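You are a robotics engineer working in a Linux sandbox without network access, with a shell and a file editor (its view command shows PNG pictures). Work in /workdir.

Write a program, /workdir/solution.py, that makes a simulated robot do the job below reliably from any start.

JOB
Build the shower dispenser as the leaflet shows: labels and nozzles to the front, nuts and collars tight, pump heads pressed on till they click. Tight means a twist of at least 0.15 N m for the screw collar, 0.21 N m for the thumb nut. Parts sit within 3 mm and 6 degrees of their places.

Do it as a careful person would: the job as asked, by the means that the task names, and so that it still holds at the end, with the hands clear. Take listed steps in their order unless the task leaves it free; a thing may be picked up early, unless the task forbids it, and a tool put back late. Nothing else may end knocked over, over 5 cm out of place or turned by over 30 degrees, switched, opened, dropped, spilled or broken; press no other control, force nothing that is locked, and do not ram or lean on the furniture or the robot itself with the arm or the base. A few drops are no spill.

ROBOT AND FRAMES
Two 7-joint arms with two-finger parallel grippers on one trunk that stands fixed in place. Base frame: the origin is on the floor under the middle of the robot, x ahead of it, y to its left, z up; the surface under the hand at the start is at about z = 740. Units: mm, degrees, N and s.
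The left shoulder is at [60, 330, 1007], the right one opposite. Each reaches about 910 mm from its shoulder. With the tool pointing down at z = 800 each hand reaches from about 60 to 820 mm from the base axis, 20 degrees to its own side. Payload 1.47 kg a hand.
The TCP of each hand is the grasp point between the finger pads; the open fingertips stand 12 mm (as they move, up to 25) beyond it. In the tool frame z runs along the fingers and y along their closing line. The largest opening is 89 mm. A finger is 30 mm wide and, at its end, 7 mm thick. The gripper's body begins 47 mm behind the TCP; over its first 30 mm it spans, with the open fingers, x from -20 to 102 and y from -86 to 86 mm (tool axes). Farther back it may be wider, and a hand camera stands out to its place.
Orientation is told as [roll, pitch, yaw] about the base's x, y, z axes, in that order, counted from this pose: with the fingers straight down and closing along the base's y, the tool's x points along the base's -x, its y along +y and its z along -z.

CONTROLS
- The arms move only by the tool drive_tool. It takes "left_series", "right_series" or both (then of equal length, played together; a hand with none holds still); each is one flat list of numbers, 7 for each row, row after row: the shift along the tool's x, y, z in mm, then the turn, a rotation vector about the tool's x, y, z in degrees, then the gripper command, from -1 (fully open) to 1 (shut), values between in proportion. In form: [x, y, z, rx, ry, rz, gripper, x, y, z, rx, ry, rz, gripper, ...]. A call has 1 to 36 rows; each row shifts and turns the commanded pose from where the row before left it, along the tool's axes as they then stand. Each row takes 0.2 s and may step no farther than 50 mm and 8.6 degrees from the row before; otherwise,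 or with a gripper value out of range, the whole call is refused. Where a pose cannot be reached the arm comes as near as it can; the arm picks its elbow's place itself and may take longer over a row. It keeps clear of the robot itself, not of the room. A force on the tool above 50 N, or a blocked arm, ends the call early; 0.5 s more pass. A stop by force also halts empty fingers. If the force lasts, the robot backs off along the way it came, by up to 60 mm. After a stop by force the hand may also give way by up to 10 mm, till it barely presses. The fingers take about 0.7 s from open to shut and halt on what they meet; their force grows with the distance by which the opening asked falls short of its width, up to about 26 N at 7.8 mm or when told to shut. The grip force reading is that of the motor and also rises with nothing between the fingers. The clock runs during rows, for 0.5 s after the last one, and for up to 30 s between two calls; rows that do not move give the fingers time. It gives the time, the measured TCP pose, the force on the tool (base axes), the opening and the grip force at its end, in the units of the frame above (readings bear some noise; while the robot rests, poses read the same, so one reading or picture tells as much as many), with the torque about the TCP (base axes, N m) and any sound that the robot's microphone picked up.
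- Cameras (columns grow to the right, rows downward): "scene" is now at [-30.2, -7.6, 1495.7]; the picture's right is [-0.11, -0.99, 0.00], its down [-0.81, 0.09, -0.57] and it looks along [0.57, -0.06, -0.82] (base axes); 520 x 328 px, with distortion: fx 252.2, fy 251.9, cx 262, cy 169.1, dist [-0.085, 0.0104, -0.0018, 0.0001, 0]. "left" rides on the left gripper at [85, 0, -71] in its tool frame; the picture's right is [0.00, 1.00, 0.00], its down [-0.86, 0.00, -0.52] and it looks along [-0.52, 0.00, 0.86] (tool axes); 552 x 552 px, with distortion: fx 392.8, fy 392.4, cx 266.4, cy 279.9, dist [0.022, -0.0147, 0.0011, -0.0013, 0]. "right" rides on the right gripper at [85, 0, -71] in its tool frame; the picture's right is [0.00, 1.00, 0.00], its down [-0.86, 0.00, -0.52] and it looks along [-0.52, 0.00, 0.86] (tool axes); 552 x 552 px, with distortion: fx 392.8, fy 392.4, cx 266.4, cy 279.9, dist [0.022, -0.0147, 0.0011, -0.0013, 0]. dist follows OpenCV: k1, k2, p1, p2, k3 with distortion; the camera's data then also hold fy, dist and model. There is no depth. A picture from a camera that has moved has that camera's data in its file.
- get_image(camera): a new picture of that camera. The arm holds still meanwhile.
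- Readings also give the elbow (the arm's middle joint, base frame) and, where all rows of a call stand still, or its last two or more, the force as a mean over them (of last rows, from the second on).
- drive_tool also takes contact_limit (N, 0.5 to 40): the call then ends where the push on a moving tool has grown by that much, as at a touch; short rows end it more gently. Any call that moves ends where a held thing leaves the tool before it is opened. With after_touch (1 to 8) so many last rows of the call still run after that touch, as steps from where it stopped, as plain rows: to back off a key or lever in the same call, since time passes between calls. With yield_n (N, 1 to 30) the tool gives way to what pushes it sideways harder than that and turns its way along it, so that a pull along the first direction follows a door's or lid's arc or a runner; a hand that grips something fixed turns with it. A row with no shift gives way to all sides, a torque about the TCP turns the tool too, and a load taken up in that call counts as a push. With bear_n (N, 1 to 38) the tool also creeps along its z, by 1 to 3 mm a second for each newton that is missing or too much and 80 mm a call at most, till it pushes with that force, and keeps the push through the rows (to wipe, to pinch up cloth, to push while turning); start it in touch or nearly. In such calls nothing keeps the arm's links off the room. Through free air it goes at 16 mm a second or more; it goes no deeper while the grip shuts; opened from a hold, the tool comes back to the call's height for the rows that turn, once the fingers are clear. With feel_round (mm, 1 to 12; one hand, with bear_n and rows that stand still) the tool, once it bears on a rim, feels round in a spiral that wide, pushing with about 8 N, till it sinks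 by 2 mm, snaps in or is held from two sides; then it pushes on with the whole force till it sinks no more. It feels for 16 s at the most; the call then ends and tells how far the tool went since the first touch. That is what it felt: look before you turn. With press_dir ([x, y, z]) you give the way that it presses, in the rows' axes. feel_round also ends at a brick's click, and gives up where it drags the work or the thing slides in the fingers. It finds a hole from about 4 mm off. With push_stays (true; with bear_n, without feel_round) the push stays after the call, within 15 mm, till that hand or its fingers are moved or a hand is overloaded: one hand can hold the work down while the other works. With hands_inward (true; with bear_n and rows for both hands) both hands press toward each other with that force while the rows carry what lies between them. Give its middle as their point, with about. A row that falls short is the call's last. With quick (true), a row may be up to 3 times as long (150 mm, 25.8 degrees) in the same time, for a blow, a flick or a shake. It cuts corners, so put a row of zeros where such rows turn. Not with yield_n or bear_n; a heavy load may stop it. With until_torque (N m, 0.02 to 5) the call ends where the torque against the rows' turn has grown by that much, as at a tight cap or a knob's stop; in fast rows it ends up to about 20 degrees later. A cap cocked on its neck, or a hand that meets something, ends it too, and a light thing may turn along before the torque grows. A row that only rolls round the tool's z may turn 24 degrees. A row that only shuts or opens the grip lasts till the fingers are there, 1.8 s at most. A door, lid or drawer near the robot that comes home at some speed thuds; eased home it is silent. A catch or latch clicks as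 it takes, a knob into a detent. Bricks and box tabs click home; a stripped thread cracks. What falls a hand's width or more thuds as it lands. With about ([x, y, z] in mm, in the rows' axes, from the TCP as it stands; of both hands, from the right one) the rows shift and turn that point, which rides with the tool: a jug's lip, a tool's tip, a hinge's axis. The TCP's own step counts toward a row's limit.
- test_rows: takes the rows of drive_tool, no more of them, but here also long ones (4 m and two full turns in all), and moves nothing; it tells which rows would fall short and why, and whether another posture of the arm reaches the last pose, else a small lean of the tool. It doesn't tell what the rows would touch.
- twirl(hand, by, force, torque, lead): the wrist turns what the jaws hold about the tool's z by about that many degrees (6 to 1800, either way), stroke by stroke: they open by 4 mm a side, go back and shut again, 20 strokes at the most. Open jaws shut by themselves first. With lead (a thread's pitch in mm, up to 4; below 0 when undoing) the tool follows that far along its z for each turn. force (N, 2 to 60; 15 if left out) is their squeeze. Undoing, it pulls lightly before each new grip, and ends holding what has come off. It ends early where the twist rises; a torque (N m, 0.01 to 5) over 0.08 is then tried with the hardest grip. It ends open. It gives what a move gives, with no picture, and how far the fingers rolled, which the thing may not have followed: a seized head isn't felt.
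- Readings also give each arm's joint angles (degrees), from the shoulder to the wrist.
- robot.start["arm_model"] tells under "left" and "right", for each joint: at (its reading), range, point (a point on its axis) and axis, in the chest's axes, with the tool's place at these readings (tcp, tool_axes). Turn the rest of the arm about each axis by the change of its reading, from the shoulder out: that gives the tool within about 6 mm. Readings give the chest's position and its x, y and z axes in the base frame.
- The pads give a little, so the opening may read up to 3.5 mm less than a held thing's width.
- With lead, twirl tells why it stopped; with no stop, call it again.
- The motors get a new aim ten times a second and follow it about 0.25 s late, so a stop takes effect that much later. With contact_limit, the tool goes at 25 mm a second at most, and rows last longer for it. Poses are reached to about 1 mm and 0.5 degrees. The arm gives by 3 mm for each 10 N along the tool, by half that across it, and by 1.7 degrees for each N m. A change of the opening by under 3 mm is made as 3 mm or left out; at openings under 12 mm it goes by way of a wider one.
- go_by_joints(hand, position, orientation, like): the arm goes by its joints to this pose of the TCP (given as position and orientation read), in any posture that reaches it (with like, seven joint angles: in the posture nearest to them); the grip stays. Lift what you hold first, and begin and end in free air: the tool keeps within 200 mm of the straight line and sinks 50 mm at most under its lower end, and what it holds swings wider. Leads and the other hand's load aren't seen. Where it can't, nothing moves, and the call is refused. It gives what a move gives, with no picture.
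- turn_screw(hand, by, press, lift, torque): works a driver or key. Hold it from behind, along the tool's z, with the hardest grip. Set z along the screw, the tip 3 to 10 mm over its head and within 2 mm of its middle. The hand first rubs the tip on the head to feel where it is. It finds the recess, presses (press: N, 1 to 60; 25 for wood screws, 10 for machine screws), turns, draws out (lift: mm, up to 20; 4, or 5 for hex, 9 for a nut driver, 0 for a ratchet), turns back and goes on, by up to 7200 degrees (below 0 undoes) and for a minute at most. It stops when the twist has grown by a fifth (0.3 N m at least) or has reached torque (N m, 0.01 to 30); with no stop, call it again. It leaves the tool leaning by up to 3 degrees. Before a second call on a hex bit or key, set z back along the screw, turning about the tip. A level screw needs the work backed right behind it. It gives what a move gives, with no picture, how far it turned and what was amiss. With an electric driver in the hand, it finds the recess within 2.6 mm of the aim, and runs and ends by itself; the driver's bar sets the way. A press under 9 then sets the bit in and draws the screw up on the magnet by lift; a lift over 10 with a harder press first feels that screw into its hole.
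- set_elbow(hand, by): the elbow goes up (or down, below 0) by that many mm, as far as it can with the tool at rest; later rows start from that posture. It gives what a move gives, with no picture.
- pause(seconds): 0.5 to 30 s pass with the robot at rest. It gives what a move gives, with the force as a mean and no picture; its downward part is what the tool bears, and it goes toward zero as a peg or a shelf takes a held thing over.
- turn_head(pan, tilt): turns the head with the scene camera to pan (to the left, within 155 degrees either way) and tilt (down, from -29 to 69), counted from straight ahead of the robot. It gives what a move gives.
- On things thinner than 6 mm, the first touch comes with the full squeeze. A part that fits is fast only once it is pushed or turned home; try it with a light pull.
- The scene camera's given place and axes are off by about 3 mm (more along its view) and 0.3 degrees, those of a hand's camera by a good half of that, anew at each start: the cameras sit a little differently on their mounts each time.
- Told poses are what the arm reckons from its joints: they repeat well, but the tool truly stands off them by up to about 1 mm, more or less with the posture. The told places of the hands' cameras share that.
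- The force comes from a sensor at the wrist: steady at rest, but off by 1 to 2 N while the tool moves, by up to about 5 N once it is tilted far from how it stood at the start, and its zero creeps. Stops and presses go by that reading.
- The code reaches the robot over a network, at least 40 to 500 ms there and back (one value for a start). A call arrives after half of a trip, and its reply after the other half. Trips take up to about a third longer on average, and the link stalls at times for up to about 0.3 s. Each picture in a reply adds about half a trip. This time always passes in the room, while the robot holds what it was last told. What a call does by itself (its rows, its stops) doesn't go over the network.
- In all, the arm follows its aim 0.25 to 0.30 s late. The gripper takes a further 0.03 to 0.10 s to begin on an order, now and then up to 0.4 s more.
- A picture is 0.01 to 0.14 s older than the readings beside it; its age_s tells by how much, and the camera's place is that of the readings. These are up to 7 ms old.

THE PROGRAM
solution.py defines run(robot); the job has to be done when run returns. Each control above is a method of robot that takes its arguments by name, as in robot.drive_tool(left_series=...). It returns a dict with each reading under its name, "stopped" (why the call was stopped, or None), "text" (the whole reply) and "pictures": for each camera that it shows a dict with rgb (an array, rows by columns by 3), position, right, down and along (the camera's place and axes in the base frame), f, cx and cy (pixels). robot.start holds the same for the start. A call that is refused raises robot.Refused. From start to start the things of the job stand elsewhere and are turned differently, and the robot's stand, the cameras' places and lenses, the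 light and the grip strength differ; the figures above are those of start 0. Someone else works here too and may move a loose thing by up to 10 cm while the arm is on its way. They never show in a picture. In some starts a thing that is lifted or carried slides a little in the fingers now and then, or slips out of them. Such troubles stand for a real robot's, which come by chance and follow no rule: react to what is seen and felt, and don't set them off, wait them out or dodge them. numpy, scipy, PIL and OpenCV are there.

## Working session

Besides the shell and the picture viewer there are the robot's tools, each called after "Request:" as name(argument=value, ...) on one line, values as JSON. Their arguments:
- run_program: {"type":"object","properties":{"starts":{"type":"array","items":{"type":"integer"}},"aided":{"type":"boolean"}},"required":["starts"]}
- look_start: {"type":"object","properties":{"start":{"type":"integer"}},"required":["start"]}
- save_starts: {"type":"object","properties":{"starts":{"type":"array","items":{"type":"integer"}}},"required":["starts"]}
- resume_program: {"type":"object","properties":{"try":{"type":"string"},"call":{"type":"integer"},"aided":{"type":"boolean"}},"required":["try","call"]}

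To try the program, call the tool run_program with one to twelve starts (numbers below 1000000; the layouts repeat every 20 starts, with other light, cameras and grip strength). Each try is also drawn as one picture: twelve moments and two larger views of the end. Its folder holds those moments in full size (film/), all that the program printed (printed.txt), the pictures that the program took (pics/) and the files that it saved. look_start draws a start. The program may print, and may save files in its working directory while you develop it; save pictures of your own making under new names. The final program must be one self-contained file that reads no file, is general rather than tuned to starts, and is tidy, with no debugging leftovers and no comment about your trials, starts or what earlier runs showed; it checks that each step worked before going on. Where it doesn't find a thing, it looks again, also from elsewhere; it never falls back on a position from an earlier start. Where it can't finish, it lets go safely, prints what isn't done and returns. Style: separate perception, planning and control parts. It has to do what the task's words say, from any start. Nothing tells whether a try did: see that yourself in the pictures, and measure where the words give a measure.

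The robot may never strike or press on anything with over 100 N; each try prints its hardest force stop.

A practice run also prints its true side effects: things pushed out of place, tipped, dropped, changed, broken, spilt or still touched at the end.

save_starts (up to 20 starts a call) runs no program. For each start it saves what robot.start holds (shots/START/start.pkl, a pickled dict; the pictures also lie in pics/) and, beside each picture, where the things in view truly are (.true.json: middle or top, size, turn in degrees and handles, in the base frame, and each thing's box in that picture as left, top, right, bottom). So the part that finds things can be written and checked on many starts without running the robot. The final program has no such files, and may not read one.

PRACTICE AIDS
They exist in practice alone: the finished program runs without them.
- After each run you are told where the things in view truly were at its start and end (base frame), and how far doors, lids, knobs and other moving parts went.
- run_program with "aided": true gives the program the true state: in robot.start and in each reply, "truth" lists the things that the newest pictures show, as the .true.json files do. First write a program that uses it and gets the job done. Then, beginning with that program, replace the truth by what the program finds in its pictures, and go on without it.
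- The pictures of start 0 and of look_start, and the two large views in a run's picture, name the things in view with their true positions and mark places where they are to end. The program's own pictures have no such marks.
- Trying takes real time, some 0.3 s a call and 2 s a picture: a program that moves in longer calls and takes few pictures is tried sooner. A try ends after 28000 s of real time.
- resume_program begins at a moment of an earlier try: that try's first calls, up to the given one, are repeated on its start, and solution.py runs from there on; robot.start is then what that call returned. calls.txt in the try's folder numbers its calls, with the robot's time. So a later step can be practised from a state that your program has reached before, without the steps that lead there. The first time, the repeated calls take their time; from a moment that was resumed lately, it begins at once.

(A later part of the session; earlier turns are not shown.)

```bash
cd /workdir; cat src/c_perception.py
```

```text
# ======================================================================================
# Perception
# ======================================================================================

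# Each tone's mean and spread of log red/green, log blue/green and log green, relative to the table.
TONES = {"table": ((0.0, -0.01, -0.1), (0.03, 0.04, 0.3)),
         "pale": ((-0.06, 0.13, 0.05), (0.035, 0.05, 0.3)),
         "dark": ((-0.06, 0.13, -1.0), (0.04, 0.06, 0.35)),
         "wood": ((0.17, -0.25, -0.35), (0.045, 0.08, 0.3)),
         "brass": ((0.18, -0.85, -0.45), (0.06, 0.22, 0.35)),
         "orange": ((0.40, -0.68, -0.55), (0.07, 0.2, 0.35)),
         "green": ((-0.38, -0.21, -0.55), (0.12, 0.08, 0.35)),
         "blue": ((-0.34, 0.47, -0.65), (0.11, 0.12, 0.35))}


class View:
    """One picture, its camera's pose, and what of the robot's own hand is in the way."""

    FINE = 64   # steps of the smoothed picture for each level of brightness

    def __init__(self, picture, pose=None):
        if pose is None:
            pose = frame(picture["position"])
            axes = np.array([picture["right"], picture["down"], picture["along"]]).T
            pose[:3, :3] = Rotation.from_matrix(axes).as_matrix()
        self.pose, self.eye = pose, pose[:3, 3]
        self.focal = np.array([picture["f"], picture.get("fy", picture["f"])])
        self.middle = np.array([picture["cx"], picture["cy"]])
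        self.dist = np.array(picture.get("dist", np.zeros(5)), float)
        self.smooth = cv2.GaussianBlur(np.asarray(picture["rgb"])[..., :3] * np.uint16(self.FINE), (0, 0), 0.7)
        self.tones = {}
        self.open = np.zeros(self.smooth.shape[:2], np.uint8)
        self.open[3:-3, 3:-3] = 1

    def without(self, pose, hulls):
        """The same view, with the pixels left out that show the hulls at that pose."""
        covered = np.zeros_like(self.open)
        for hull in hulls:
            corners = apply(pose, hull.corners)
            corners = corners[(corners - self.eye) @ self.pose[:3, 2] > 5]
            if len(corners) > 2:
                cv2.fillConvexPoly(covered, cv2.convexHull(self.project(corners).astype(np.int32)), 1)
        view = copy.copy(self)
        view.open = self.open & (1 - cv2.dilate(covered, np.ones((5, 5), np.uint8)))
        return view

    def project(self, points):
        local = (np.asarray(points) - self.eye) @ self.pose[:3, :3]
        depth = np.maximum(local[..., 2], 1.0)
        x, y = local[..., 0] / depth, local[..., 1] / depth
        k1, k2, p1, p2, k3 = self.dist
        r2 = np.minimum(x * x + y * y, 2.0)
        gain = 1 + r2 * (k1 + r2 * (k2 + r2 * k3))
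        near = (x * x + y * y < 2.0)
        bent = [x * gain + near * (2 * p1 * x * y + p2 * (r2 + 2 * x * x)),
                y * gain + near * (p1 * (r2 + 2 * y * y) + 2 * p2 * x * y)]
        return np.clip(np.stack(bent, -1) * self.focal + self.middle, -1e4, 1e4)

    @staticmethod
    def sample(image, pixels, how=cv2.INTER_LINEAR):
        """The image at pixels of any shape."""
        flat = pixels.reshape(-1, 2).astype(np.float32)
        padded = np.vstack([flat, np.zeros((256 - len(flat) % 256, 2), np.float32)])
        values = cv2.remap(image, padded.reshape(-1, 256, 2), None, how)
        return values.reshape(-1, *image.shape[2:])[:len(flat)].reshape(*pixels.shape[:-1], *image.shape[2:])

    def colours(self, pixels):
        return self.sample(self.smooth, pixels, cv2.INTER_CUBIC) / self.FINE

    def shows(self, points, others=(), pixels=None, margin=0.8):
        """Which points are in the picture and hidden by none of the other things."""
        pixels = self.project(points) if pixels is None else pixels
        seen = self.sample(self.open, pixels, cv2.INTER_NEAREST) > 0
        index = np.flatnonzero(seen)
        u, v = pixels[index].T
        if not len(index):
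            return seen
        middle = points[index].mean(0)
        spread, way = norm(points[index] - middle, axis=1).max(), middle - self.eye
        for other in others:
            nearest = self.eye + way * np.clip((other.centre - self.eye) @ way / (way @ way), 0, 1)
            if norm(other.centre - nearest) > other.kind.radius + spread:
                continue
            back = inv(other.pose)
            for solid in other.kind.solids:
                outline = self.project(apply(other.pose, solid.corners))
                (left, top), (right, bottom) = outline.min(0) - 10 * margin, outline.max(0) + 10 * margin
                near = index[(u > left) & (u < right) & (v > top) & (v < bottom)]
                if len(near):
                    lifted = points[near] + 3 * unit(self.eye - points[near])
                    seen[near] &= ~solid.hides(apply(back, self.eye), apply(back, lifted), margin)
        return seen

    def classify(self, table):
        """Works out, for each pixel, how likely each tone is."""
        logs = np.log((self.smooth / np.float32(self.FINE) + 6) / (np.float32(table) + 6))
        colour = np.dstack([logs[..., 0] - logs[..., 1], logs[..., 2] - logs[..., 1], logs[..., 1]])
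        odds = {}
        for tone, (mean, spread) in TONES.items():
            away = (((colour - np.float32(mean)) / np.float32(spread)) ** 2).sum(2)
            odds[tone] = (1 + away / 8) ** -5.5 / np.float32(np.prod(spread) ** 0.5)
        total = sum(odds.values())
        odds["paper"] = total - odds["table"] - odds["wood"]
        self.tones = {tone: np.uint8(np.clip(255 * value / total, 0, 255)) for tone, value in odds.items()}


def table_colour(views):
    """The colour of the table in a camera's pictures: most of what they show of it is bare."""
    points = grid(np.arange(330, 700, 8), np.arange(-500, 500, 8), [TABLE])
    return np.median(np.vstack([view.colours(view.project(points[view.shows(points)])) for view in views]), 0)


def visible_edges(thing, view, others):
    """The edge rows of a thing, in its own frame, that the view should show."""
    eye, solids = apply(inv(thing.pose), view.eye), thing.kind.solids
    groups = [(solid.edges(eye), solid) for solid in solids]
    groups += [(rows[unit(eye - rows[:, :3]) @ normal > 0.25], None) for rows, normal in thing.kind.marks]
    kept = []
    for rows, owner in groups:
        points = rows[:, :3] + (0 if owner else 3) * unit(eye - rows[:, :3])
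        for solid in solids:
            if solid is not owner:
                seen = ~solid.hides(eye, points, 0.1)
                rows, points = rows[seen], points[seen]
        kept.append(rows)
    rows = np.vstack(kept)
    return rows[view.shows(apply(thing.pose, rows[:, :3]), others)] if len(rows) else rows


def find_edges(view, rows, reach):
    """Looks across each edge row for the picture's edge. Gives pixels, normals and strengths."""
    pixels = view.project(rows[:, :3])
    along = unit(view.project(rows[:, :3] + 0.2 * rows[:, 3:6]) - pixels)
    across = np.c_[along[:, 1], -along[:, 0]]
    outward = view.project(rows[:, :3] + 0.2 * rows[:, 6:9]) - pixels
    across *= np.where((across * outward).sum(1) < 0, -1, 1)[:, None]
    steps = np.arange(-reach - 1, reach + 1.01, 0.5)
    path = pixels[:, None] + steps[None, :, None] * across[:, None]
    profile = sum(view.colours(path + k * along[:, None]) for k in (-1, 0, 1)) / 3
    change, steps = profile[:, 2:] - profile[:, :-2], steps[1:-1]
    slope = np.where(rows[:, 9:] == 0, norm(change, axis=2) / 1.7, change.mean(2) * rows[:, 9:])
    is_peak = (slope[:, 1:-1] >= slope[:, :-2]) & (slope[:, 1:-1] > slope[:, 2:])
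    merit = np.where(is_peak, slope[:, 1:-1] * np.exp(-0.5 * (steps[1:-1] / reach) ** 2), 0)
    best, each = merit.argmax(1) + 1, np.arange(len(rows))
    before, peak, after = (slope[each, best + k] for k in (-1, 0, 1))
    offset = steps[best] + 0.25 * (before - after) / np.minimum(before - 2 * peak + after, -1e-6)
    found = merit.max(1) > 0.8
    return pixels + np.where(found, offset, 0)[:, None] * across, across, np.where(found, peak, 0)


@dataclass
class Fit:
    pose: np.ndarray
    support: float      # the share of the expected edges that the pictures show
    count: int          # how many edge points were looked for
    middle: np.ndarray  # their mean


def fit_pose(pose, views, edges_in, spread, reaches, pivot=(0, 0, 0), axes=None):
    """Shifts and turns a pose, within the spread, till its edges lie on those in the pictures.

    edges_in(pose, view) gives the edge rows. The spread is (x, y, z, rx, ry, rz), along the axes given.
    """
    spread = np.array(spread, float)
    free = np.flatnonzero(spread > 0)
    about = frame(apply(pose, pivot))
    about[:3, :3] = np.eye(3) if axes is None else axes[:3, :3]
    local = inv(about) @ pose

    def posed(values):
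        change = np.zeros(6)
        change[free] = values
        return about @ frame(change[:3], change[3:]) @ local

    values, prior = np.zeros(len(free)), np.diag(spread[free] ** -2.0)
    for reach in reaches:
        here = posed(values)
        seen = [(view, edges_in(here, view)) for view in views]
        seen = [(view, rows, *find_edges(view, moved_edges(here, rows), reach)) for view, rows in seen if len(rows)]
        if not seen:
            return Fit(here, 0.0, 0, about[:3, 3])

        def misses(trial):
            return np.concatenate([((view.project(apply(trial, rows[:, :3])) - pixels) * across).sum(1)
                                   for view, rows, pixels, across, _ in seen])

        miss, strength = misses(here), np.concatenate([item[4] for item in seen])
        slopes = np.stack([(misses(posed(values + 0.01 * e)) - miss) / 0.01 for e in np.eye(len(free))], 1)
        step = np.zeros(len(free))
        for share in (0.6, 0.4, 0.3, 0.2, 0.2):
            weight = np.minimum(strength / 5, 1) / (1 + ((miss + slopes @ step) / (reach * share)) ** 2) ** 2
            step = -np.linalg.solve((slopes.T * weight) @ slopes + prior, (slopes.T * weight) @ miss + prior @ values)
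        values, miss = values + step, miss + slopes @ step
    middle = apply(posed(values), np.vstack([item[1][:, :3] for item in seen]).mean(0))
    return Fit(posed(values), float(np.mean((np.abs(miss) < 1.0) & (strength > 2))), len(miss), middle)


def weighed(before, fit, view, spread):
    """Weighs a fit against the place known before: a picture tells direction well, and distance poorly."""
    ray, known = unit(fit.middle - view.eye), np.diag(np.square(spread))
    shift = fit.middle - apply(before @ inv(fit.pose), fit.middle)
    taken = known @ np.linalg.solve(known + 0.1 ** 2 * np.eye(3) + 1.5 ** 2 * np.outer(ray, ray), shift)
    return frame(taken - shift) @ fit.pose


def kept_level(before, fit, view):
    """The fitted pose of a thing whose height is known."""
    pose = weighed(before, fit, view, (20, 20, 0.5))
    return raised(pose, before[2, 3] - pose[2, 3])


def fit_thing(thing, views, others, spread, reaches=(8, 5, 3, 2, 2), axes=None):
    others = [other for other in others if other is not thing]
    views = [view for view in views if view.shows(apply(thing.pose, thing.kind.skin[::11])).any()]
    return fit_pose(thing.pose, views, lambda pose, view: visible_edges(Thing(thing.kind, pose), view, others),
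                    spread, reaches, thing.kind.centre, axes)


def fit_closely(thing, views, others, spread, axes=None, around=2.5):
    """Fits a thing to close pictures from several beginnings, as its edges may be taken for each other."""
    turn = np.eye(3) if axes is None else axes[:3, :3]
    fits = [fit_thing(thing, views, others, spread, (16, 10, 6, 4, 3, 2), axes)]
    for shift in [np.zeros(3), *np.diag(np.minimum(spread[:3], around)), *-np.diag(np.minimum(spread[:3], around))]:
        if not 0 < norm(shift) <= 1:
            begin = Thing(thing.kind, frame(turn @ shift) @ thing.pose)
            fits.append(fit_thing(begin, views, others, spread, (6, 4, 3, 2, 2), axes))
    best = max(fits, key=lambda fit: fit.support).pose
    for yaw in both_ways(4, 8) if spread[5] > 1 else []:
        begin = Thing(thing.kind, best @ frame(turn=yaw * turn[:, 2] @ best[:3, :3]))
        fits.append(fit_thing(begin, views, others, spread, (3, 2, 2), axes))
    return max(fits, key=lambda fit: fit.support)


def fit_together(things, views, others, spread):
    """Fits things that are joined as one body, and moves them all."""
    local = [inv(things[0].pose) @ thing.pose for thing in things]

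    def edges_in(pose, view):
        posed = [Thing(thing.kind, pose @ place) for thing, place in zip(things, local)]
        return np.vstack([moved_edges(place, visible_edges(one, view, [o for o in posed if o is not one] + others))
                          for one, place in zip(posed, local)])

    fit = fit_pose(things[0].pose, views, edges_in, spread, (7, 4, 3, 2))
    pose = kept_level(things[0].pose, fit, views[-1])
    for thing, place in zip(things, local):
        thing.pose = pose @ place
    return fit


def fit_gripped(thing, grasp, view, tool, others, turning):
    """Where a thing is once the fingers have shut on it, and have drawn it straight between them."""
    planned = thing.pose @ grasp.hold
    middle = planned[:3, 3]
    turn = np.degrees(np.cross(planned[:3, 1], tool[:3, 1]))
    shift = tool[:3, 1] * ((tool[:3, 3] - middle) @ tool[:3, 1])
    drawn = Thing(thing.kind, frame(middle + shift, turn) @ frame(-middle) @ thing.pose)
    level = frame(turn=(0, 0, heading(tool[:3, 1]) - 90))
    fit = fit_closely(drawn, [view], others, (1, 0.2, 1, 0, 0, turning), level)
    trace(f"gripped {fit.support:.2f}", change(drawn.pose, fit.pose)[:3], change(drawn.pose, kept_level(drawn.pose, fit, view), level))  #DEV
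    return kept_level(drawn.pose, fit, view)


def fit_held(thing, view, tool, others):
    """Where a held thing is: it may have slid down between the pads, or turned between them."""
    slid = fit_closely(thing, [view], others, (5, 0.3, 5, 0, 0, 0.5), tool, 5)
    turned = fit_closely(thing, [view], others, (5, 0.3, 5, 0.5, 6, 1), tool, 5)
    trace(f"held {slid.support:.2f} {turned.support:.2f} {slid.count}", change(thing.pose, slid.pose), change(thing.pose, weighed(thing.pose, slid, view, (0.3, 0.3, 3)))[:3], change(thing.pose, turned.pose, tool)[3:])  #DEV
    if turned.support > slid.support + 0.12 and gap_between(turned.pose, thing.pose)[1] > 2.5:
        return turned
    return replace(slid, pose=weighed(thing.pose, slid, view, (0.3, 0.3, 3)))


def camera_mount(pictures):
    """Where a hand's camera really sits on its tool, from the open fingers in its pictures."""
    rows = finger_edges()
    fit = fit_pose(np.eye(4), [View(picture, CAMERA_MOUNT) for picture in pictures], lambda pose, view: rows,
                   np.array((2, 2, 2, 0.15, 0.15, 0.15)) / np.sqrt(len(pictures)), (20, 20, 10, 5, 3, 2))
    return inv(fit.pose) @ CAMERA_MOUNT


def colour_match(thing, views, others):
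    """How well the pictures show the thing's tones where its surface should be, from 0 to 1."""
    total = weight = 0.0
    for solid in thing.kind.solids:
        if solid.tone != thing.kind.tone:
            continue
        normals = solid.normals @ thing.pose[:3, :3].T
        points = apply(thing.pose, solid.skin)
        stride = len(points) // 1500 + 1
        points, normals = points[::stride], normals[::stride]
        inner = points + unit(apply(thing.pose, (solid.low + solid.high) / 2) - points)
        for view in views:
            facing = (unit(view.eye - points) * normals).sum(1)
            seen = (facing > 0.3) & view.shows(points, [other for other in others if other is not thing])
            share = facing[seen] * stride / norm(view.eye - thing.centre) ** 2
            total += share @ view.sample(view.tones[solid.tone], view.project(inner[seen])) / 255
            weight += share.sum()
    return total / weight if weight else 0.0


def colour_spill(thing, views, others):
    """How much of the thing's tone the pictures show just outside its outline, from 0 to 1."""
    values = [np.zeros(1)]
    for view in views:
        rows = visible_edges(Thing(thing.kind, thing.pose), view, [o for o in others if o is not thing])
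        rows = moved_edges(thing.pose, rows)
        out = unit(np.cross(rows[:, 3:6], rows[:, :3] - view.eye))
        beside = rows[:, :3] + 4 * out * np.sign((out * rows[:, 6:9]).sum(1))[:, None]
        beyond = beside + 2 * thing.kind.radius * unit(beside - view.eye)
        clear = view.shows(beyond, [thing]) if len(rows) else []
        values.append(view.sample(view.tones[thing.kind.tone], view.project(beside[clear])) / 255)
    return np.concatenate(values).mean()


class Slice:
    """What the pictures show on a level plane, unless against a backdrop: a map for each tone."""

    CELL = 2.0

    def __init__(self, views, others, height, area, backdrops=()):
        (x0, x1), (y0, y1) = area
        x, y = np.meshgrid(np.arange(x0, x1, self.CELL), np.arange(y0, y1, self.CELL), indexing="ij")
        self.points = np.dstack([x, y, np.full_like(x, TABLE + height)])
        flat, self.looks = self.points.reshape(-1, 3), []
        for view in views:
            pixels = view.project(flat)
            beyond = flat + (flat - view.eye) * height / (view.eye[2] - TABLE - height)
            index = np.flatnonzero(view.shows(flat, others, pixels) & view.shows(beyond, backdrops, pixels, 8))
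            share = norm(flat[index] - view.eye, axis=1) ** -3.0
            self.looks.append((view, np.int32(index), np.float32(pixels[index]), np.float32(share)))

    def tone(self, tone):
        """The tone's likelihood in each cell, and which cells were seen at all."""
        total, weight = np.zeros((2, self.points[..., 0].size))
        for view, index, pixels, share in self.looks:
            total[index] += share * view.sample(view.tones[tone], pixels) / 255
            weight[index] += share
        shape = self.points.shape[:2]
        return np.float32(total / (weight + 1e-15)).reshape(shape), np.float32(weight > 0).reshape(shape)


def stencils(kind, pose, height):
    """The cells inside a resting thing at a height, and those of a band round it."""
    cells = int((kind.radius + 12) / Slice.CELL)
    x, y = np.mgrid[-cells:cells + 1, -cells:cells + 1] * Slice.CELL
    points = apply(inv(pose), np.c_[x.ravel(), y.ravel(), np.full(x.size, height)])
    away = np.min([solid.distance(points) for solid in kind.solids], 0).reshape(x.shape)
    return np.float32(away < 0.3), np.float32((away > 4) & (away < 11))


def likely_poses(kind, rest, levels, count, allowed):
    """The best few poses, by tone alone, of a kind that rests in a given way."""
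    yaws = np.arange(-rest.turns / 2, rest.turns / 2 + 0.1, min(15.0, 600 / kind.radius))
    scores = np.zeros((len(yaws), *levels[0].points.shape[:2]), np.float32)
    for level, height in zip(levels, rest.heights):
        maps = level.tone(kind.tone)
        for sign, shape in zip((1, -1), stencils(kind, rest.pose, height)):
            for score, yaw in zip(scores, yaws):
                turn = cv2.getRotationMatrix2D((len(shape) // 2,) * 2, float(yaw), 1)
                turned = cv2.warpAffine(shape, turn, shape.shape)
                total, cover = (cv2.filter2D(image, -1, turned, borderType=cv2.BORDER_CONSTANT) for image in maps)
                score += sign * total / np.maximum(cover, 0.7 * turned.sum()) / len(levels)
    places = levels[0].points - (0, 0, rest.heights[0])
    best, which, poses = scores.max(0) * allowed(places), scores.argmax(0), []
    while len(poses) < count and best.max() > 0.15:
        cell = np.unravel_index(best.argmax(), best.shape)
        poses.append(frame(places[cell], (0, 0, yaws[which[cell]])) @ rest.pose)
        best[norm(places - places[cell], axis=2) < 25] = 0
    return poses


def overlaps(thing, other):
    """Whether two things would take up the same room."""
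    if norm(thing.centre - other.centre) > thing.kind.radius + other.kind.radius:
        return False
    points = apply(inv(other.pose) @ thing.pose, thing.kind.flesh)
    return sum((solid.distance(points) < 0).sum() for solid in other.kind.solids) > 3


def judged(thing, views, others, spread, reaches=(8, 5, 4, 3, 2, 2)):
    """Fits a guessed thing to the pictures. Gives its merit, from 0 to 1, and the fitted thing."""
    others = [other for other in others if other is not thing]
    fit = fit_thing(thing, views, others, spread, reaches)
    fitted = Thing(thing.kind, fit.pose)
    colour = colour_match(fitted, views, others) * (1 - colour_spill(fitted, views, others))
    return fit.support * colour * min(fit.count / 40, 1), fitted


def ranked(guesses, views, others, spread):
    """The guessed things, fitted to the pictures, with their merits, the best first."""
    return sorted((judged(guess, views, others, spread) for guess in guesses), key=lambda entry: -entry[0])


def label_contrast(thing, views, others):
    """How much of the thing's tone is missing where its label should be; None if that is not seen."""
    label, best, contrast = thing.kind.label, 2.5e-4, None
    for view in views:
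        way = view.eye - apply(thing.pose, label.printed.mean(0))
        facing = -unit(way) @ thing.pose[:3, 0]
        patches = [apply(thing.pose, points) for points in (label.printed, label.bare)]
        patches = [points[view.shows(points, others)] for points in patches]
        worth = facing / norm(way) * len(patches[0]) / len(label.printed)
        if facing > 0.15 and len(patches[0]) >= 15 and len(patches[1]) >= 7 and worth > best:
            inside, outside = (view.sample(view.tones[thing.kind.tone], view.project(p)).mean() for p in patches)
            if outside > 130:
                best, contrast = worth, 1 - inside / outside
    return contrast


def find_label(thing, views, others):
    """Turns a thing's frame to its label, if that can be told. If not, gives the sides to look at."""
    kind, others = thing.kind, [other for other in others if other is not thing]
    poses = [thing.pose @ frame(kind.centre, np.multiply(kind.label.axis, turn)) @ frame(-kind.centre)
             for turn in (0, 90, 180, 270)]
    sides = [label_contrast(Thing(kind, pose), views, others) for pose in poses]
    trace("label", sides)  #DEV
    unseen = [pose for pose, side in zip(poses, sides) if side is None]
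    contrasts = [side or 0.0 for side in sides]
    if max(contrasts) > kind.label.contrast:
        thing.pose, thing.front_known = poses[int(np.argmax(contrasts))], True
    elif len(unseen) == 1:
        thing.pose, thing.front_known = unseen[0], True
    return [] if thing.front_known else [-pose[:3, 0] for pose in unseen or poses]


class World:
    """The things on the table, as the pictures have shown them."""

    AREA = ((120, 1000), (-780, 780))
    ENOUGH = 0.2                    # the merit from which a thing counts as seen
    LEVEL = (6, 6, 0, 0, 0, 8)      # the spread of a guess at a thing that rests on something level

    def __init__(self, views):
        self.things = []
        level = Slice(views, [], 0, self.AREA)
        bare = cv2.morphologyEx(np.uint8(level.tone("table")[0] > 0.75), cv2.MORPH_OPEN, np.ones((15, 15)))
        _, labels, stats, _ = cv2.connectedComponentsWithStats(bare)
        corners = level.points[labels == 1 + stats[1:, cv2.CC_STAT_AREA].argmax()]
        self.table = ConvexHull(corners[:, :2]).equations

    def of(self, kind):
        return [thing for thing in self.things if thing.kind is kind]

    def besides(self, *things):
        return [other for other in self.things if other not in things]

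    def forget(self, thing):
        self.things = self.besides(thing)

    def inside_table(self, points):
        """How far the points are within the table's edges."""
        return -(points[..., :2] @ self.table[:, :2].T + self.table[:, 2]).max(-1)

    def is_free(self, places):
        """Which places are on the table or on the base, and taken by no known thing."""
        flat = places.reshape(-1, 3)
        free, borne = self.inside_table(flat) > 0, flat[:, 2] < TABLE + 1
        for thing in (thing for thing in self.things if thing.kind is not BAR_REST):
            near = np.flatnonzero(norm((flat - thing.centre)[:, :2], axis=1) < thing.kind.radius + 6)
            for solid, height in itertools.product(thing.kind.solids, (-4, 4, 13)):
                away = solid.distance(apply(inv(thing.pose), flat[near] + (0, 0, height)))
                borne[near] |= (away < 0) & (height < 0)
                free[near] &= (away > 3) | (height < 0)
        return (free & borne).reshape(places.shape[:-1])

    def has_room_for(self, thing):
        return not any(overlaps(thing, other) for other in self.things
                       if other.kind not in (BAR_REST, BASE, HOLDERS.get(thing.kind, [None])[0]))

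    def resting(self, kind, rests, count, views, area=AREA, floor=0.0):
        """Guesses, by tone alone, at things that lie in the open."""
        guesses, backdrops = [], self.of(LEAFLET) if kind.tone == "pale" else []
        for rest in rests:
            levels = [Slice(views, self.things, floor + height, area, backdrops) for height in rest.heights]
            guesses += [Thing(kind, pose) for pose in likely_poses(kind, rest, levels, count, self.is_free)]
        return guesses

    def in_holder(self, kind):
        """Guesses at the things of a kind that stand in their stand or rack."""
        holder_kind, height = HOLDERS.get(kind, (None, 0))
        return [Thing(kind, holder.pose @ frame((0, y, height)), True)
                for holder in self.of(holder_kind) for y in HOLDER_PLACES]

    def lying_anyhow(self, kind, views, around=None):
        """Guesses at a thing in any of its rests, on the table or on the base, anywhere or around a point."""
        floors = [(0.0, self.AREA)]
        floors += [(BASE_TOP, base.centre[:2, None] + (-190, 190)) for base in self.of(BASE) if kind.grasps]
        if around is not None:
            floors = [(floor, around[:2, None] + np.array([-1, 1]) * (kind.radius + 25)) for floor, _ in floors]
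        return [guess for floor, area in floors
                for guess in self.resting(kind, kind.rests, 3 if around is None else 1, views, area, floor)]

    def search(self, kind, count, views):
        """Adds the things of a kind that stand as they were laid out, till so many are known."""
        if kind in HOLDERS:
            found = sorted(((colour_match(guess, views, self.things) - 0.1, guess) for guess in self.in_holder(kind)),
                           key=lambda entry: -entry[0])
        else:
            found = ranked(self.resting(kind, kind.rests[:1], 3 * count + 1, views), views, self.things, self.LEVEL)
        for merit, thing in found:
            thing.merit = merit; DEBUG.append(thing)  #DEV
            if merit > self.ENOUGH and len(self.of(kind)) < count and self.has_room_for(thing):
                self.things.append(thing)

    def take_stock(self, views, scene):
        """Finds the things as they were laid out."""
        self.things = []
        for kind, count in STOCK.items():
            self.search(kind, count, views + [scene] * (kind is LEAFLET))
        for bar in self.of(BAR):
            self.things.append(Thing(BAR_REST, raised(bar.pose, TABLE - bar.pose[2, 3])))

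    def still_shows(self, thing, views):
        """Whether the pictures show a thing where it was."""
        if colour_match(thing, views, self.things) < 0.3:
            return False
        merit, fitted = judged(thing, views, self.things, (2, 2, 0, 0, 0, 2), (4, 3, 2))
        trace("still", thing.kind.name, merit * 100) if merit < 0.3 else None  #DEV
        return merit > self.ENOUGH / 2 and gap_between(thing.pose, fitted.pose)[0] < 5

    def find_again(self, joined, views):
        """Looks for things that have been moved as one body, by the first of them."""
        first, others = joined[0], self.besides(*joined)
        self.things = others
        guesses = self.resting(first.kind, first.kind.rests, 3, views) + [first]
        self.things = joined + others
        move = ranked(guesses, views, others, self.LEVEL)[0][1].pose @ inv(first.pose)
        for thing in joined:
            thing.pose = move @ thing.pose

    def identify(self, rough, special, views, far_views):
        """Tells from close pictures how a thing lies, and adds it. Tells whether it is there at all."""
        kind, guesses = rough.kind, list(special)
        for guess in self.lying_anyhow(kind, views + far_views, rough.centre):
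            about = frame(guess.centre)
            guesses += [Thing(kind, about @ frame(turn=(0, 0, yaw)) @ inv(about) @ guess.pose) for yaw in (0, 180)]
        found = ranked(guesses, views, self.things, self.LEVEL)
        found += ranked([rough] + [thing for _, thing in found[:3]], views, self.things, (4, 4, 4, 8, 8, 8))
        propped = [0.0] * len(guesses) + [0.12] * (len(found) - len(guesses))
        trace("identify", kind.name, [(int(m * 100), int(t.lean), int(t.centre[2])) for m, t in found])  #DEV
        merit, thing = max(((merit - doubt, thing) for (merit, thing), doubt in zip(found, propped)
                            if self.has_room_for(thing)), key=lambda entry: entry[0], default=(0, None))
        if merit > self.ENOUGH:
            thing.front_known = kind in HOLDERS and thing.lean < 20
            self.things.append(thing)
        return merit > self.ENOUGH
```

```bash
cd /workdir; cat src/d_planning.py
```

```text
# ======================================================================================
# Planning
# ======================================================================================

HOVER = 50.0        # the hand looks at a thing from this far above its grasp
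CEILING = 1100.0    # at this height the hand clears everything


def shoulder(hand):
    return np.array([60.0, SIDE[hand] * 330.0, 1007.0])


def parked(hand):
    return tool_frame((330, SIDE[hand] * 480, CEILING), yaw=SIDE[hand] * 70)


def wrist(hand, tool):
    """Where the wrist's middle joint is, seen from the shoulder."""
    back = tool[:3, 3] - 247 * tool[:3, 2] - shoulder(hand)
    return back - 76 * unit(back - (back @ tool[:3, 2]) * tool[:3, 2])


def wound_yaw(hand, tool):
    """The tool's yaw, counted within the turn that the wrist has, and how far it is from its stops."""
    side, bearing = SIDE[hand], heading(tool[:3, 3] - 247 * tool[:3, 2] - shoulder(hand))
    wound = side * (heading(tool[:3, 1]) - 90 - bearing) % 360
    return bearing + side * wound, min(wound, 360 - wound)


def spare_reach(hand, tool):
    """How far the pose is within the arm's reach; below zero if it is not."""
    joint = wrist(hand, tool)
    return min(642 - norm(joint), (norm(joint[:2]) - 135) / 3, 3 * (wound_yaw(hand, tool)[1] - 12))


def sweep(hand, start, end, step=20.0, turn=10.0):
    """Poses along the straight way between two poses, turning the way that the wrist can."""
    yaws = [wound_yaw(hand, pose)[0] for pose in (start, end)]
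    leans = [frame(turn=(0, 0, -yaw))[:3, :3] @ pose[:3, :3] for yaw, pose in zip(yaws, (start, end))]
    lean = Rotation.from_matrix(leans[1] @ leans[0].T).as_rotvec(degrees=True)
    way = end[:3, 3] - start[:3, 3]
    count = int(np.ceil(max(norm(way) / step, (abs(yaws[1] - yaws[0]) + norm(lean)) / turn, 1)))
    poses = []
    for share in np.arange(1, count + 1) / count:
        pose = frame(start[:3, 3] + share * way, (0, 0, np.interp(share, (0, 1), yaws))) @ frame(turn=share * lean)
        pose[:3, :3] = pose[:3, :3] @ leans[0]
        poses.append(pose)
    return poses


def winding(hand, start, corners, step=28.0, turn=8.0):
    """Poses along a route."""
    return [pose for a, b in zip([start, *corners], corners) for pose in sweep(hand, a, b, step, turn)]


def hand_hulls(opening, kind=None, hold=None):
    """The hand's bodies, with that of a held thing, in the tool's frame."""
    load = [Hull(apply(inv(hold), kind.corners))] if kind else []
    return finger_hulls(round(opening)) + BODY_HULLS + load


class Room:
    """The known things, as points to keep clear of."""

    FAR = 30.0

    def __init__(self, things):
        self.points = np.vstack([apply(thing.pose, thing.kind.skin) for thing in things] + [np.zeros((1, 3))])

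    def gap(self, tool, hulls):
        """The least distance from the hulls to the things, up to FAR."""
        corners = apply(tool, np.vstack([hull.corners for hull in hulls]))
        points = self.points[self.points[:, 2] > corners[:, 2].min() - self.FAR]
        points = points[((points > corners.min(0) - self.FAR) & (points < corners.max(0) + self.FAR)).all(1)]
        points, gap = apply(inv(tool), points), self.FAR
        for hull in hulls:
            near = points[((points > hull.low - gap) & (points < hull.high + gap)).all(1)]
            gap = min(gap, hull.distance(near).min()) if len(near) else gap
            if gap < 0:
                break
        return gap

    def gap_going_down(self, tool, hulls):
        """The least distance on the way straight down to a pose."""
        gap = self.FAR
        for height in (0, 12, 25, 40, 60, 85, 115):
            gap = min(gap, self.gap(raised(tool, height), hulls)) if gap > 0 else gap
        return gap

    def route(self, hand, start, end, hulls, margin=22.0):
        """The corners of the lowest clear way up, across and down; None if there is none."""
        def is_clear(pose):
            return spare_reach(hand, pose) > 0 and height_of(pose, hulls) > margin and self.gap(pose, hulls) > margin

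        for level in np.arange(min(start[2, 3], end[2, 3]), CEILING + 30, 15):
            up, down = (raised(pose, max(level - pose[2, 3], 0)) for pose in (start, end))
            if not (is_clear(up) and is_clear(down)):
                continue
            straight = sweep(hand, up, down)
            middle = straight[(len(straight) - 1) // 2]
            for pull in (0, 100, 200):
                via = frame((-pull, 0, 0)) @ middle
                if all(is_clear(pose) for pose in sweep(hand, up, via) + sweep(hand, via, down)):
                    return [up, via, down, end]
        return None

    def low_routes(self, hand, start, end, hulls):
        """Routes that keep low and rise late, the lowest first: a thing that slips should not fall far."""
        def exposure(corners):
            return sum(height_of(pose, hulls) for pose in winding(hand, start, corners))

        feet = [end[:3, 3] + share * (start - end)[:3, 3] for share in (0.3, 0.55)]
        feet += [end[:3, 3] - (ahead, 0, 0) for ahead in (110, 150)]
        routes = [self.route(hand, start, end, hulls)]
        for foot in feet if end[2, 3] > start[2, 3] + 80 else []:
            low = self.route(hand, start, frame(np.r_[foot[:2], start[2, 3]] - end[:3, 3]) @ end, hulls)
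            high = low and self.route(hand, low[-2], end, hulls)
            routes.append(high and low[:-1] + high)
        return sorted(filter(None, routes), key=exposure)


def height_of(tool, hulls):
    """How far the lowest corner of the hulls is above the table."""
    return min(apply(tool, hull.corners)[:, 2].min() for hull in hulls) - TABLE


@dataclass
class Stance:
    """A hand at a thing, about to take it or to let it go."""
    hand: str
    grasp: Grasp
    pose: np.ndarray    # the thing's
    opening: float
    cost: float

    @property
    def tool(self):
        return self.pose @ self.grasp.hold


def best_stance(room, hand, grasp, goals, lift, facing=None):
    """The best way, if any, for a hand to have a grasp on a thing at one of the goals (cost, pose)."""
    options = []
    for cost, pose in goals:
        tool = pose @ grasp.hold
        if abs(tool[2, 1]) > 0.3 or tool[2, 2] > 0:
            continue
        spare = min(spare_reach(hand, tool), spare_reach(hand, raised(tool, lift)))
        if spare > 0:
            yaw = heading(tool[:3, 1]) - 90
            askew = abs(wrapped(yaw - facing)) / 60 if facing is not None else abs(wrapped(yaw)) / 180
            options.append((cost + askew + 20 * abs(tool[2, 1]) + max(25 - spare, 0) / 8, pose))
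    best = None
    for cost, pose in sorted(options, key=lambda option: option[0]):
        if best and best.cost <= cost:
            break
        tool = pose @ grasp.hold
        if height_of(tool, finger_hulls(round(grasp.width))) < 0.7 or height_of(tool, BODY_HULLS) < 6:
            continue
        for play in (14, 9, 5):
            gap = min(room.gap_going_down(tool, finger_hulls(round(grasp.width + play))),
                      room.gap_going_down(tool, BODY_HULLS) - 3)
            total = cost + (14 - play) / 5 + max(5 - gap, 0)
            if gap > 0.3 and (not best or total < best.cost):
                best = Stance(hand, grasp, pose, grasp.width + play, total)
            if gap > 5:
                break
    return best


def equivalents(kind, pose):
    """The goals that are as good as a pose."""
    return [(0.0, pose @ alike) for alike in kind.alike]


def seatings(kind, pose, grasp):
    """The goals for fitting a thing with a grasp."""
    return equivalents(kind, pose) if grasp.firm else []


def landings(kind, rest, places, grasp):
    """The goals from which a thing so grasped can be let go, to come to rest at one of the places."""
    pose = min((rest.pose @ alike for alike in kind.alike),
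               key=lambda pose: 5 * abs((pose @ grasp.hold)[2, 1]) + (pose @ grasp.hold)[2, 2])
    closing, options = (pose @ grasp.hold)[:3, 1], []
    for lean in np.linspace(-rest.slack, rest.slack, 13) if abs(closing[2]) < 0.3 else []:
        leaning = frame(turn=lean * closing) @ pose
        leaning = raised(leaning, TABLE - apply(leaning, kind.corners)[:, 2].min())
        tool = leaning @ grasp.hold
        drop = max(1 - height_of(tool, finger_hulls(round(grasp.width))), 7 - height_of(tool, BODY_HULLS), 0)
        if drop < 10 and tool[2, 2] < 0:
            options.append((abs(lean) / 6 + drop / 2, raised(leaning, drop - TABLE)))
    if not options:
        return []
    cost, leaning = min(options, key=lambda option: option[0])
    return [(cost, place @ leaning) for place in places]


def transfers(room, thing, goals_for, lift, facing=None):
    """The ways to take a thing to one of the goals for its grasps, as pairs of stances, the best first."""
    waiting = []
    for grasp in thing.kind.grasps:
        while waiting and waiting[0][0] < grasp.cost + 3:
            yield waiting.pop(0)[1:]
        goals = goals_for(grasp)
        for hand in SIDE if goals else []:
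            pick = best_stance(room, hand, grasp, equivalents(thing.kind, thing.pose), HOVER)
            place = pick and best_stance(room, hand, grasp, goals, lift, facing)
            if place:
                far = norm(thing.pose[:2, 3] - shoulder(hand)[:2]) / 300
                waiting.append((grasp.cost + pick.cost + place.cost + far, pick, place))
        waiting.sort(key=lambda entry: entry[0])
    yield from (entry[1:] for entry in waiting)


@dataclass
class Plan:
    """How one hand takes a thing from where it is to somewhere else."""
    thing: Thing
    pick: Stance
    place: Stance
    lift: float         # the carry ends this far above the place
    approach: list
    carry: list

    @property
    def cost(self):
        return self.pick.grasp.cost + self.pick.cost + self.place.cost


def plans(things, thing, goals_for, lift, facing=None):
    """The ways, with their routes, to take a thing to one of the goals, the best first."""
    room = Room([other for other in things if other is not thing])
    for pick, place in itertools.islice(transfers(room, thing, goals_for, lift, facing), 40):
        hulls = hand_hulls(pick.grasp.width, thing.kind, pick.grasp.hold)
        carry = room.route(pick.hand, pick.tool, raised(place.tool, lift), hulls)
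        approach = carry and Room(things).route(pick.hand, parked(pick.hand), raised(pick.tool, HOVER),
                                                hand_hulls(pick.opening))
        if approach:
            yield Plan(thing, pick, place, lift, approach, carry)


def plans_to_seat(things, thing, seat, step):
    """The ways to take a thing to its seat."""
    goals_for = functools.partial(seatings, thing.kind, raised(seat, step.loose))
    return plans(things, thing, goals_for, step.entry - step.loose + 25, heading(seat[:3, 0]))


def is_handy(things, thing, seat, step):
    """Whether a thing can well be taken from where it is to its seat."""
    plan = next(plans_to_seat(things, thing, seat, step), None)
    return plan is not None and plan.cost < thing.kind.grasps[0].cost + (9 if thing.lean < 5 else 30)


def plans_to_relay(world, later, thing, seat, step):
    """Ways to put a thing down in the open, if possible so that it is handy once the later things stand."""
    kind, others = thing.kind, [other for other in later if other is not thing]
    spots = free_spots(world, world.things + later, thing)
    for choosy, rest, spot in itertools.product((True, False), kind.rests, spots):
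        places = [frame(spot, (0, 0, yaw)) for yaw in range(0, 360, 45)] if rest.slack else []
        if choosy:
            places = [place for place in places if is_handy(others, Thing(kind, place @ rest.pose), seat, step)]
        if places:
            yield from itertools.islice(plans(world.things, thing, functools.partial(landings, kind, rest, places), 25), 6)


def free_spots(world, things, thing, count=3):
    """Open places on the table, in good reach, to put a thing down for a new grasp."""
    spots = grid(np.arange(260, 640, 15), np.arange(-480, 481, 15), [TABLE])
    points = Room([other for other in things if other is not thing]).points
    room = world.inside_table(spots) + 10
    for height in (0, 30, 60):
        high = points[points[:, 2] > TABLE + height, :2]
        room = np.minimum(room, cKDTree(high).query(spots[:, :2])[0] - height) if len(high) else room
    room -= thing.kind.radius
    worth = np.minimum(room, 55) - norm(spots - (400, 0, TABLE), axis=1) / 20 - norm(spots - thing.centre, axis=1) / 40
    worth[room < 12] = -np.inf
    found = []
    while len(found) < count and np.isfinite(worth.max()):
        found.append(spots[worth.argmax()])
        worth[norm(spots - found[-1], axis=1) < 90] = -np.inf
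    return found


def viewpoints(things, target, bearing, height):
    """Hands with routes to look down at a thing, with the camera about toward the bearing."""
    room, hulls, point = Room([*things, target]), hand_hulls(WIDEST), target.centre
    hands = sorted(SIDE, key=lambda hand: norm(point - shoulder(hand)))
    for away, turn, higher in itertools.product((110, 40), (0, 25, -25, 50, -50), (0, 50, 100)):
        eye = point + apply(frame(turn=(0, 0, bearing + turn)), (away, 0, height + higher))
        if any(solid.hides(apply(inv(other.pose), eye), apply(inv(other.pose), [point + (0, 0, 10)]), 4)
               for other in things if norm(other.centre - point) > 1 for solid in other.kind.solids):
            continue
        for pitch, hand in itertools.product((0, 20, -20), hands):
            tool = tool_frame(eye, 0, pitch, bearing + turn + 180) @ frame(-CAMERA_MOUNT[:3, 3])
            is_aimed = unit(point - eye) @ (tool @ CAMERA_MOUNT)[:3, 2] > 0.88
            if is_aimed and spare_reach(hand, tool) > 0 and room.gap(tool, hulls) > 25:
                route = room.route(hand, parked(hand), tool, hulls)
                if route:
                    yield hand, route
```

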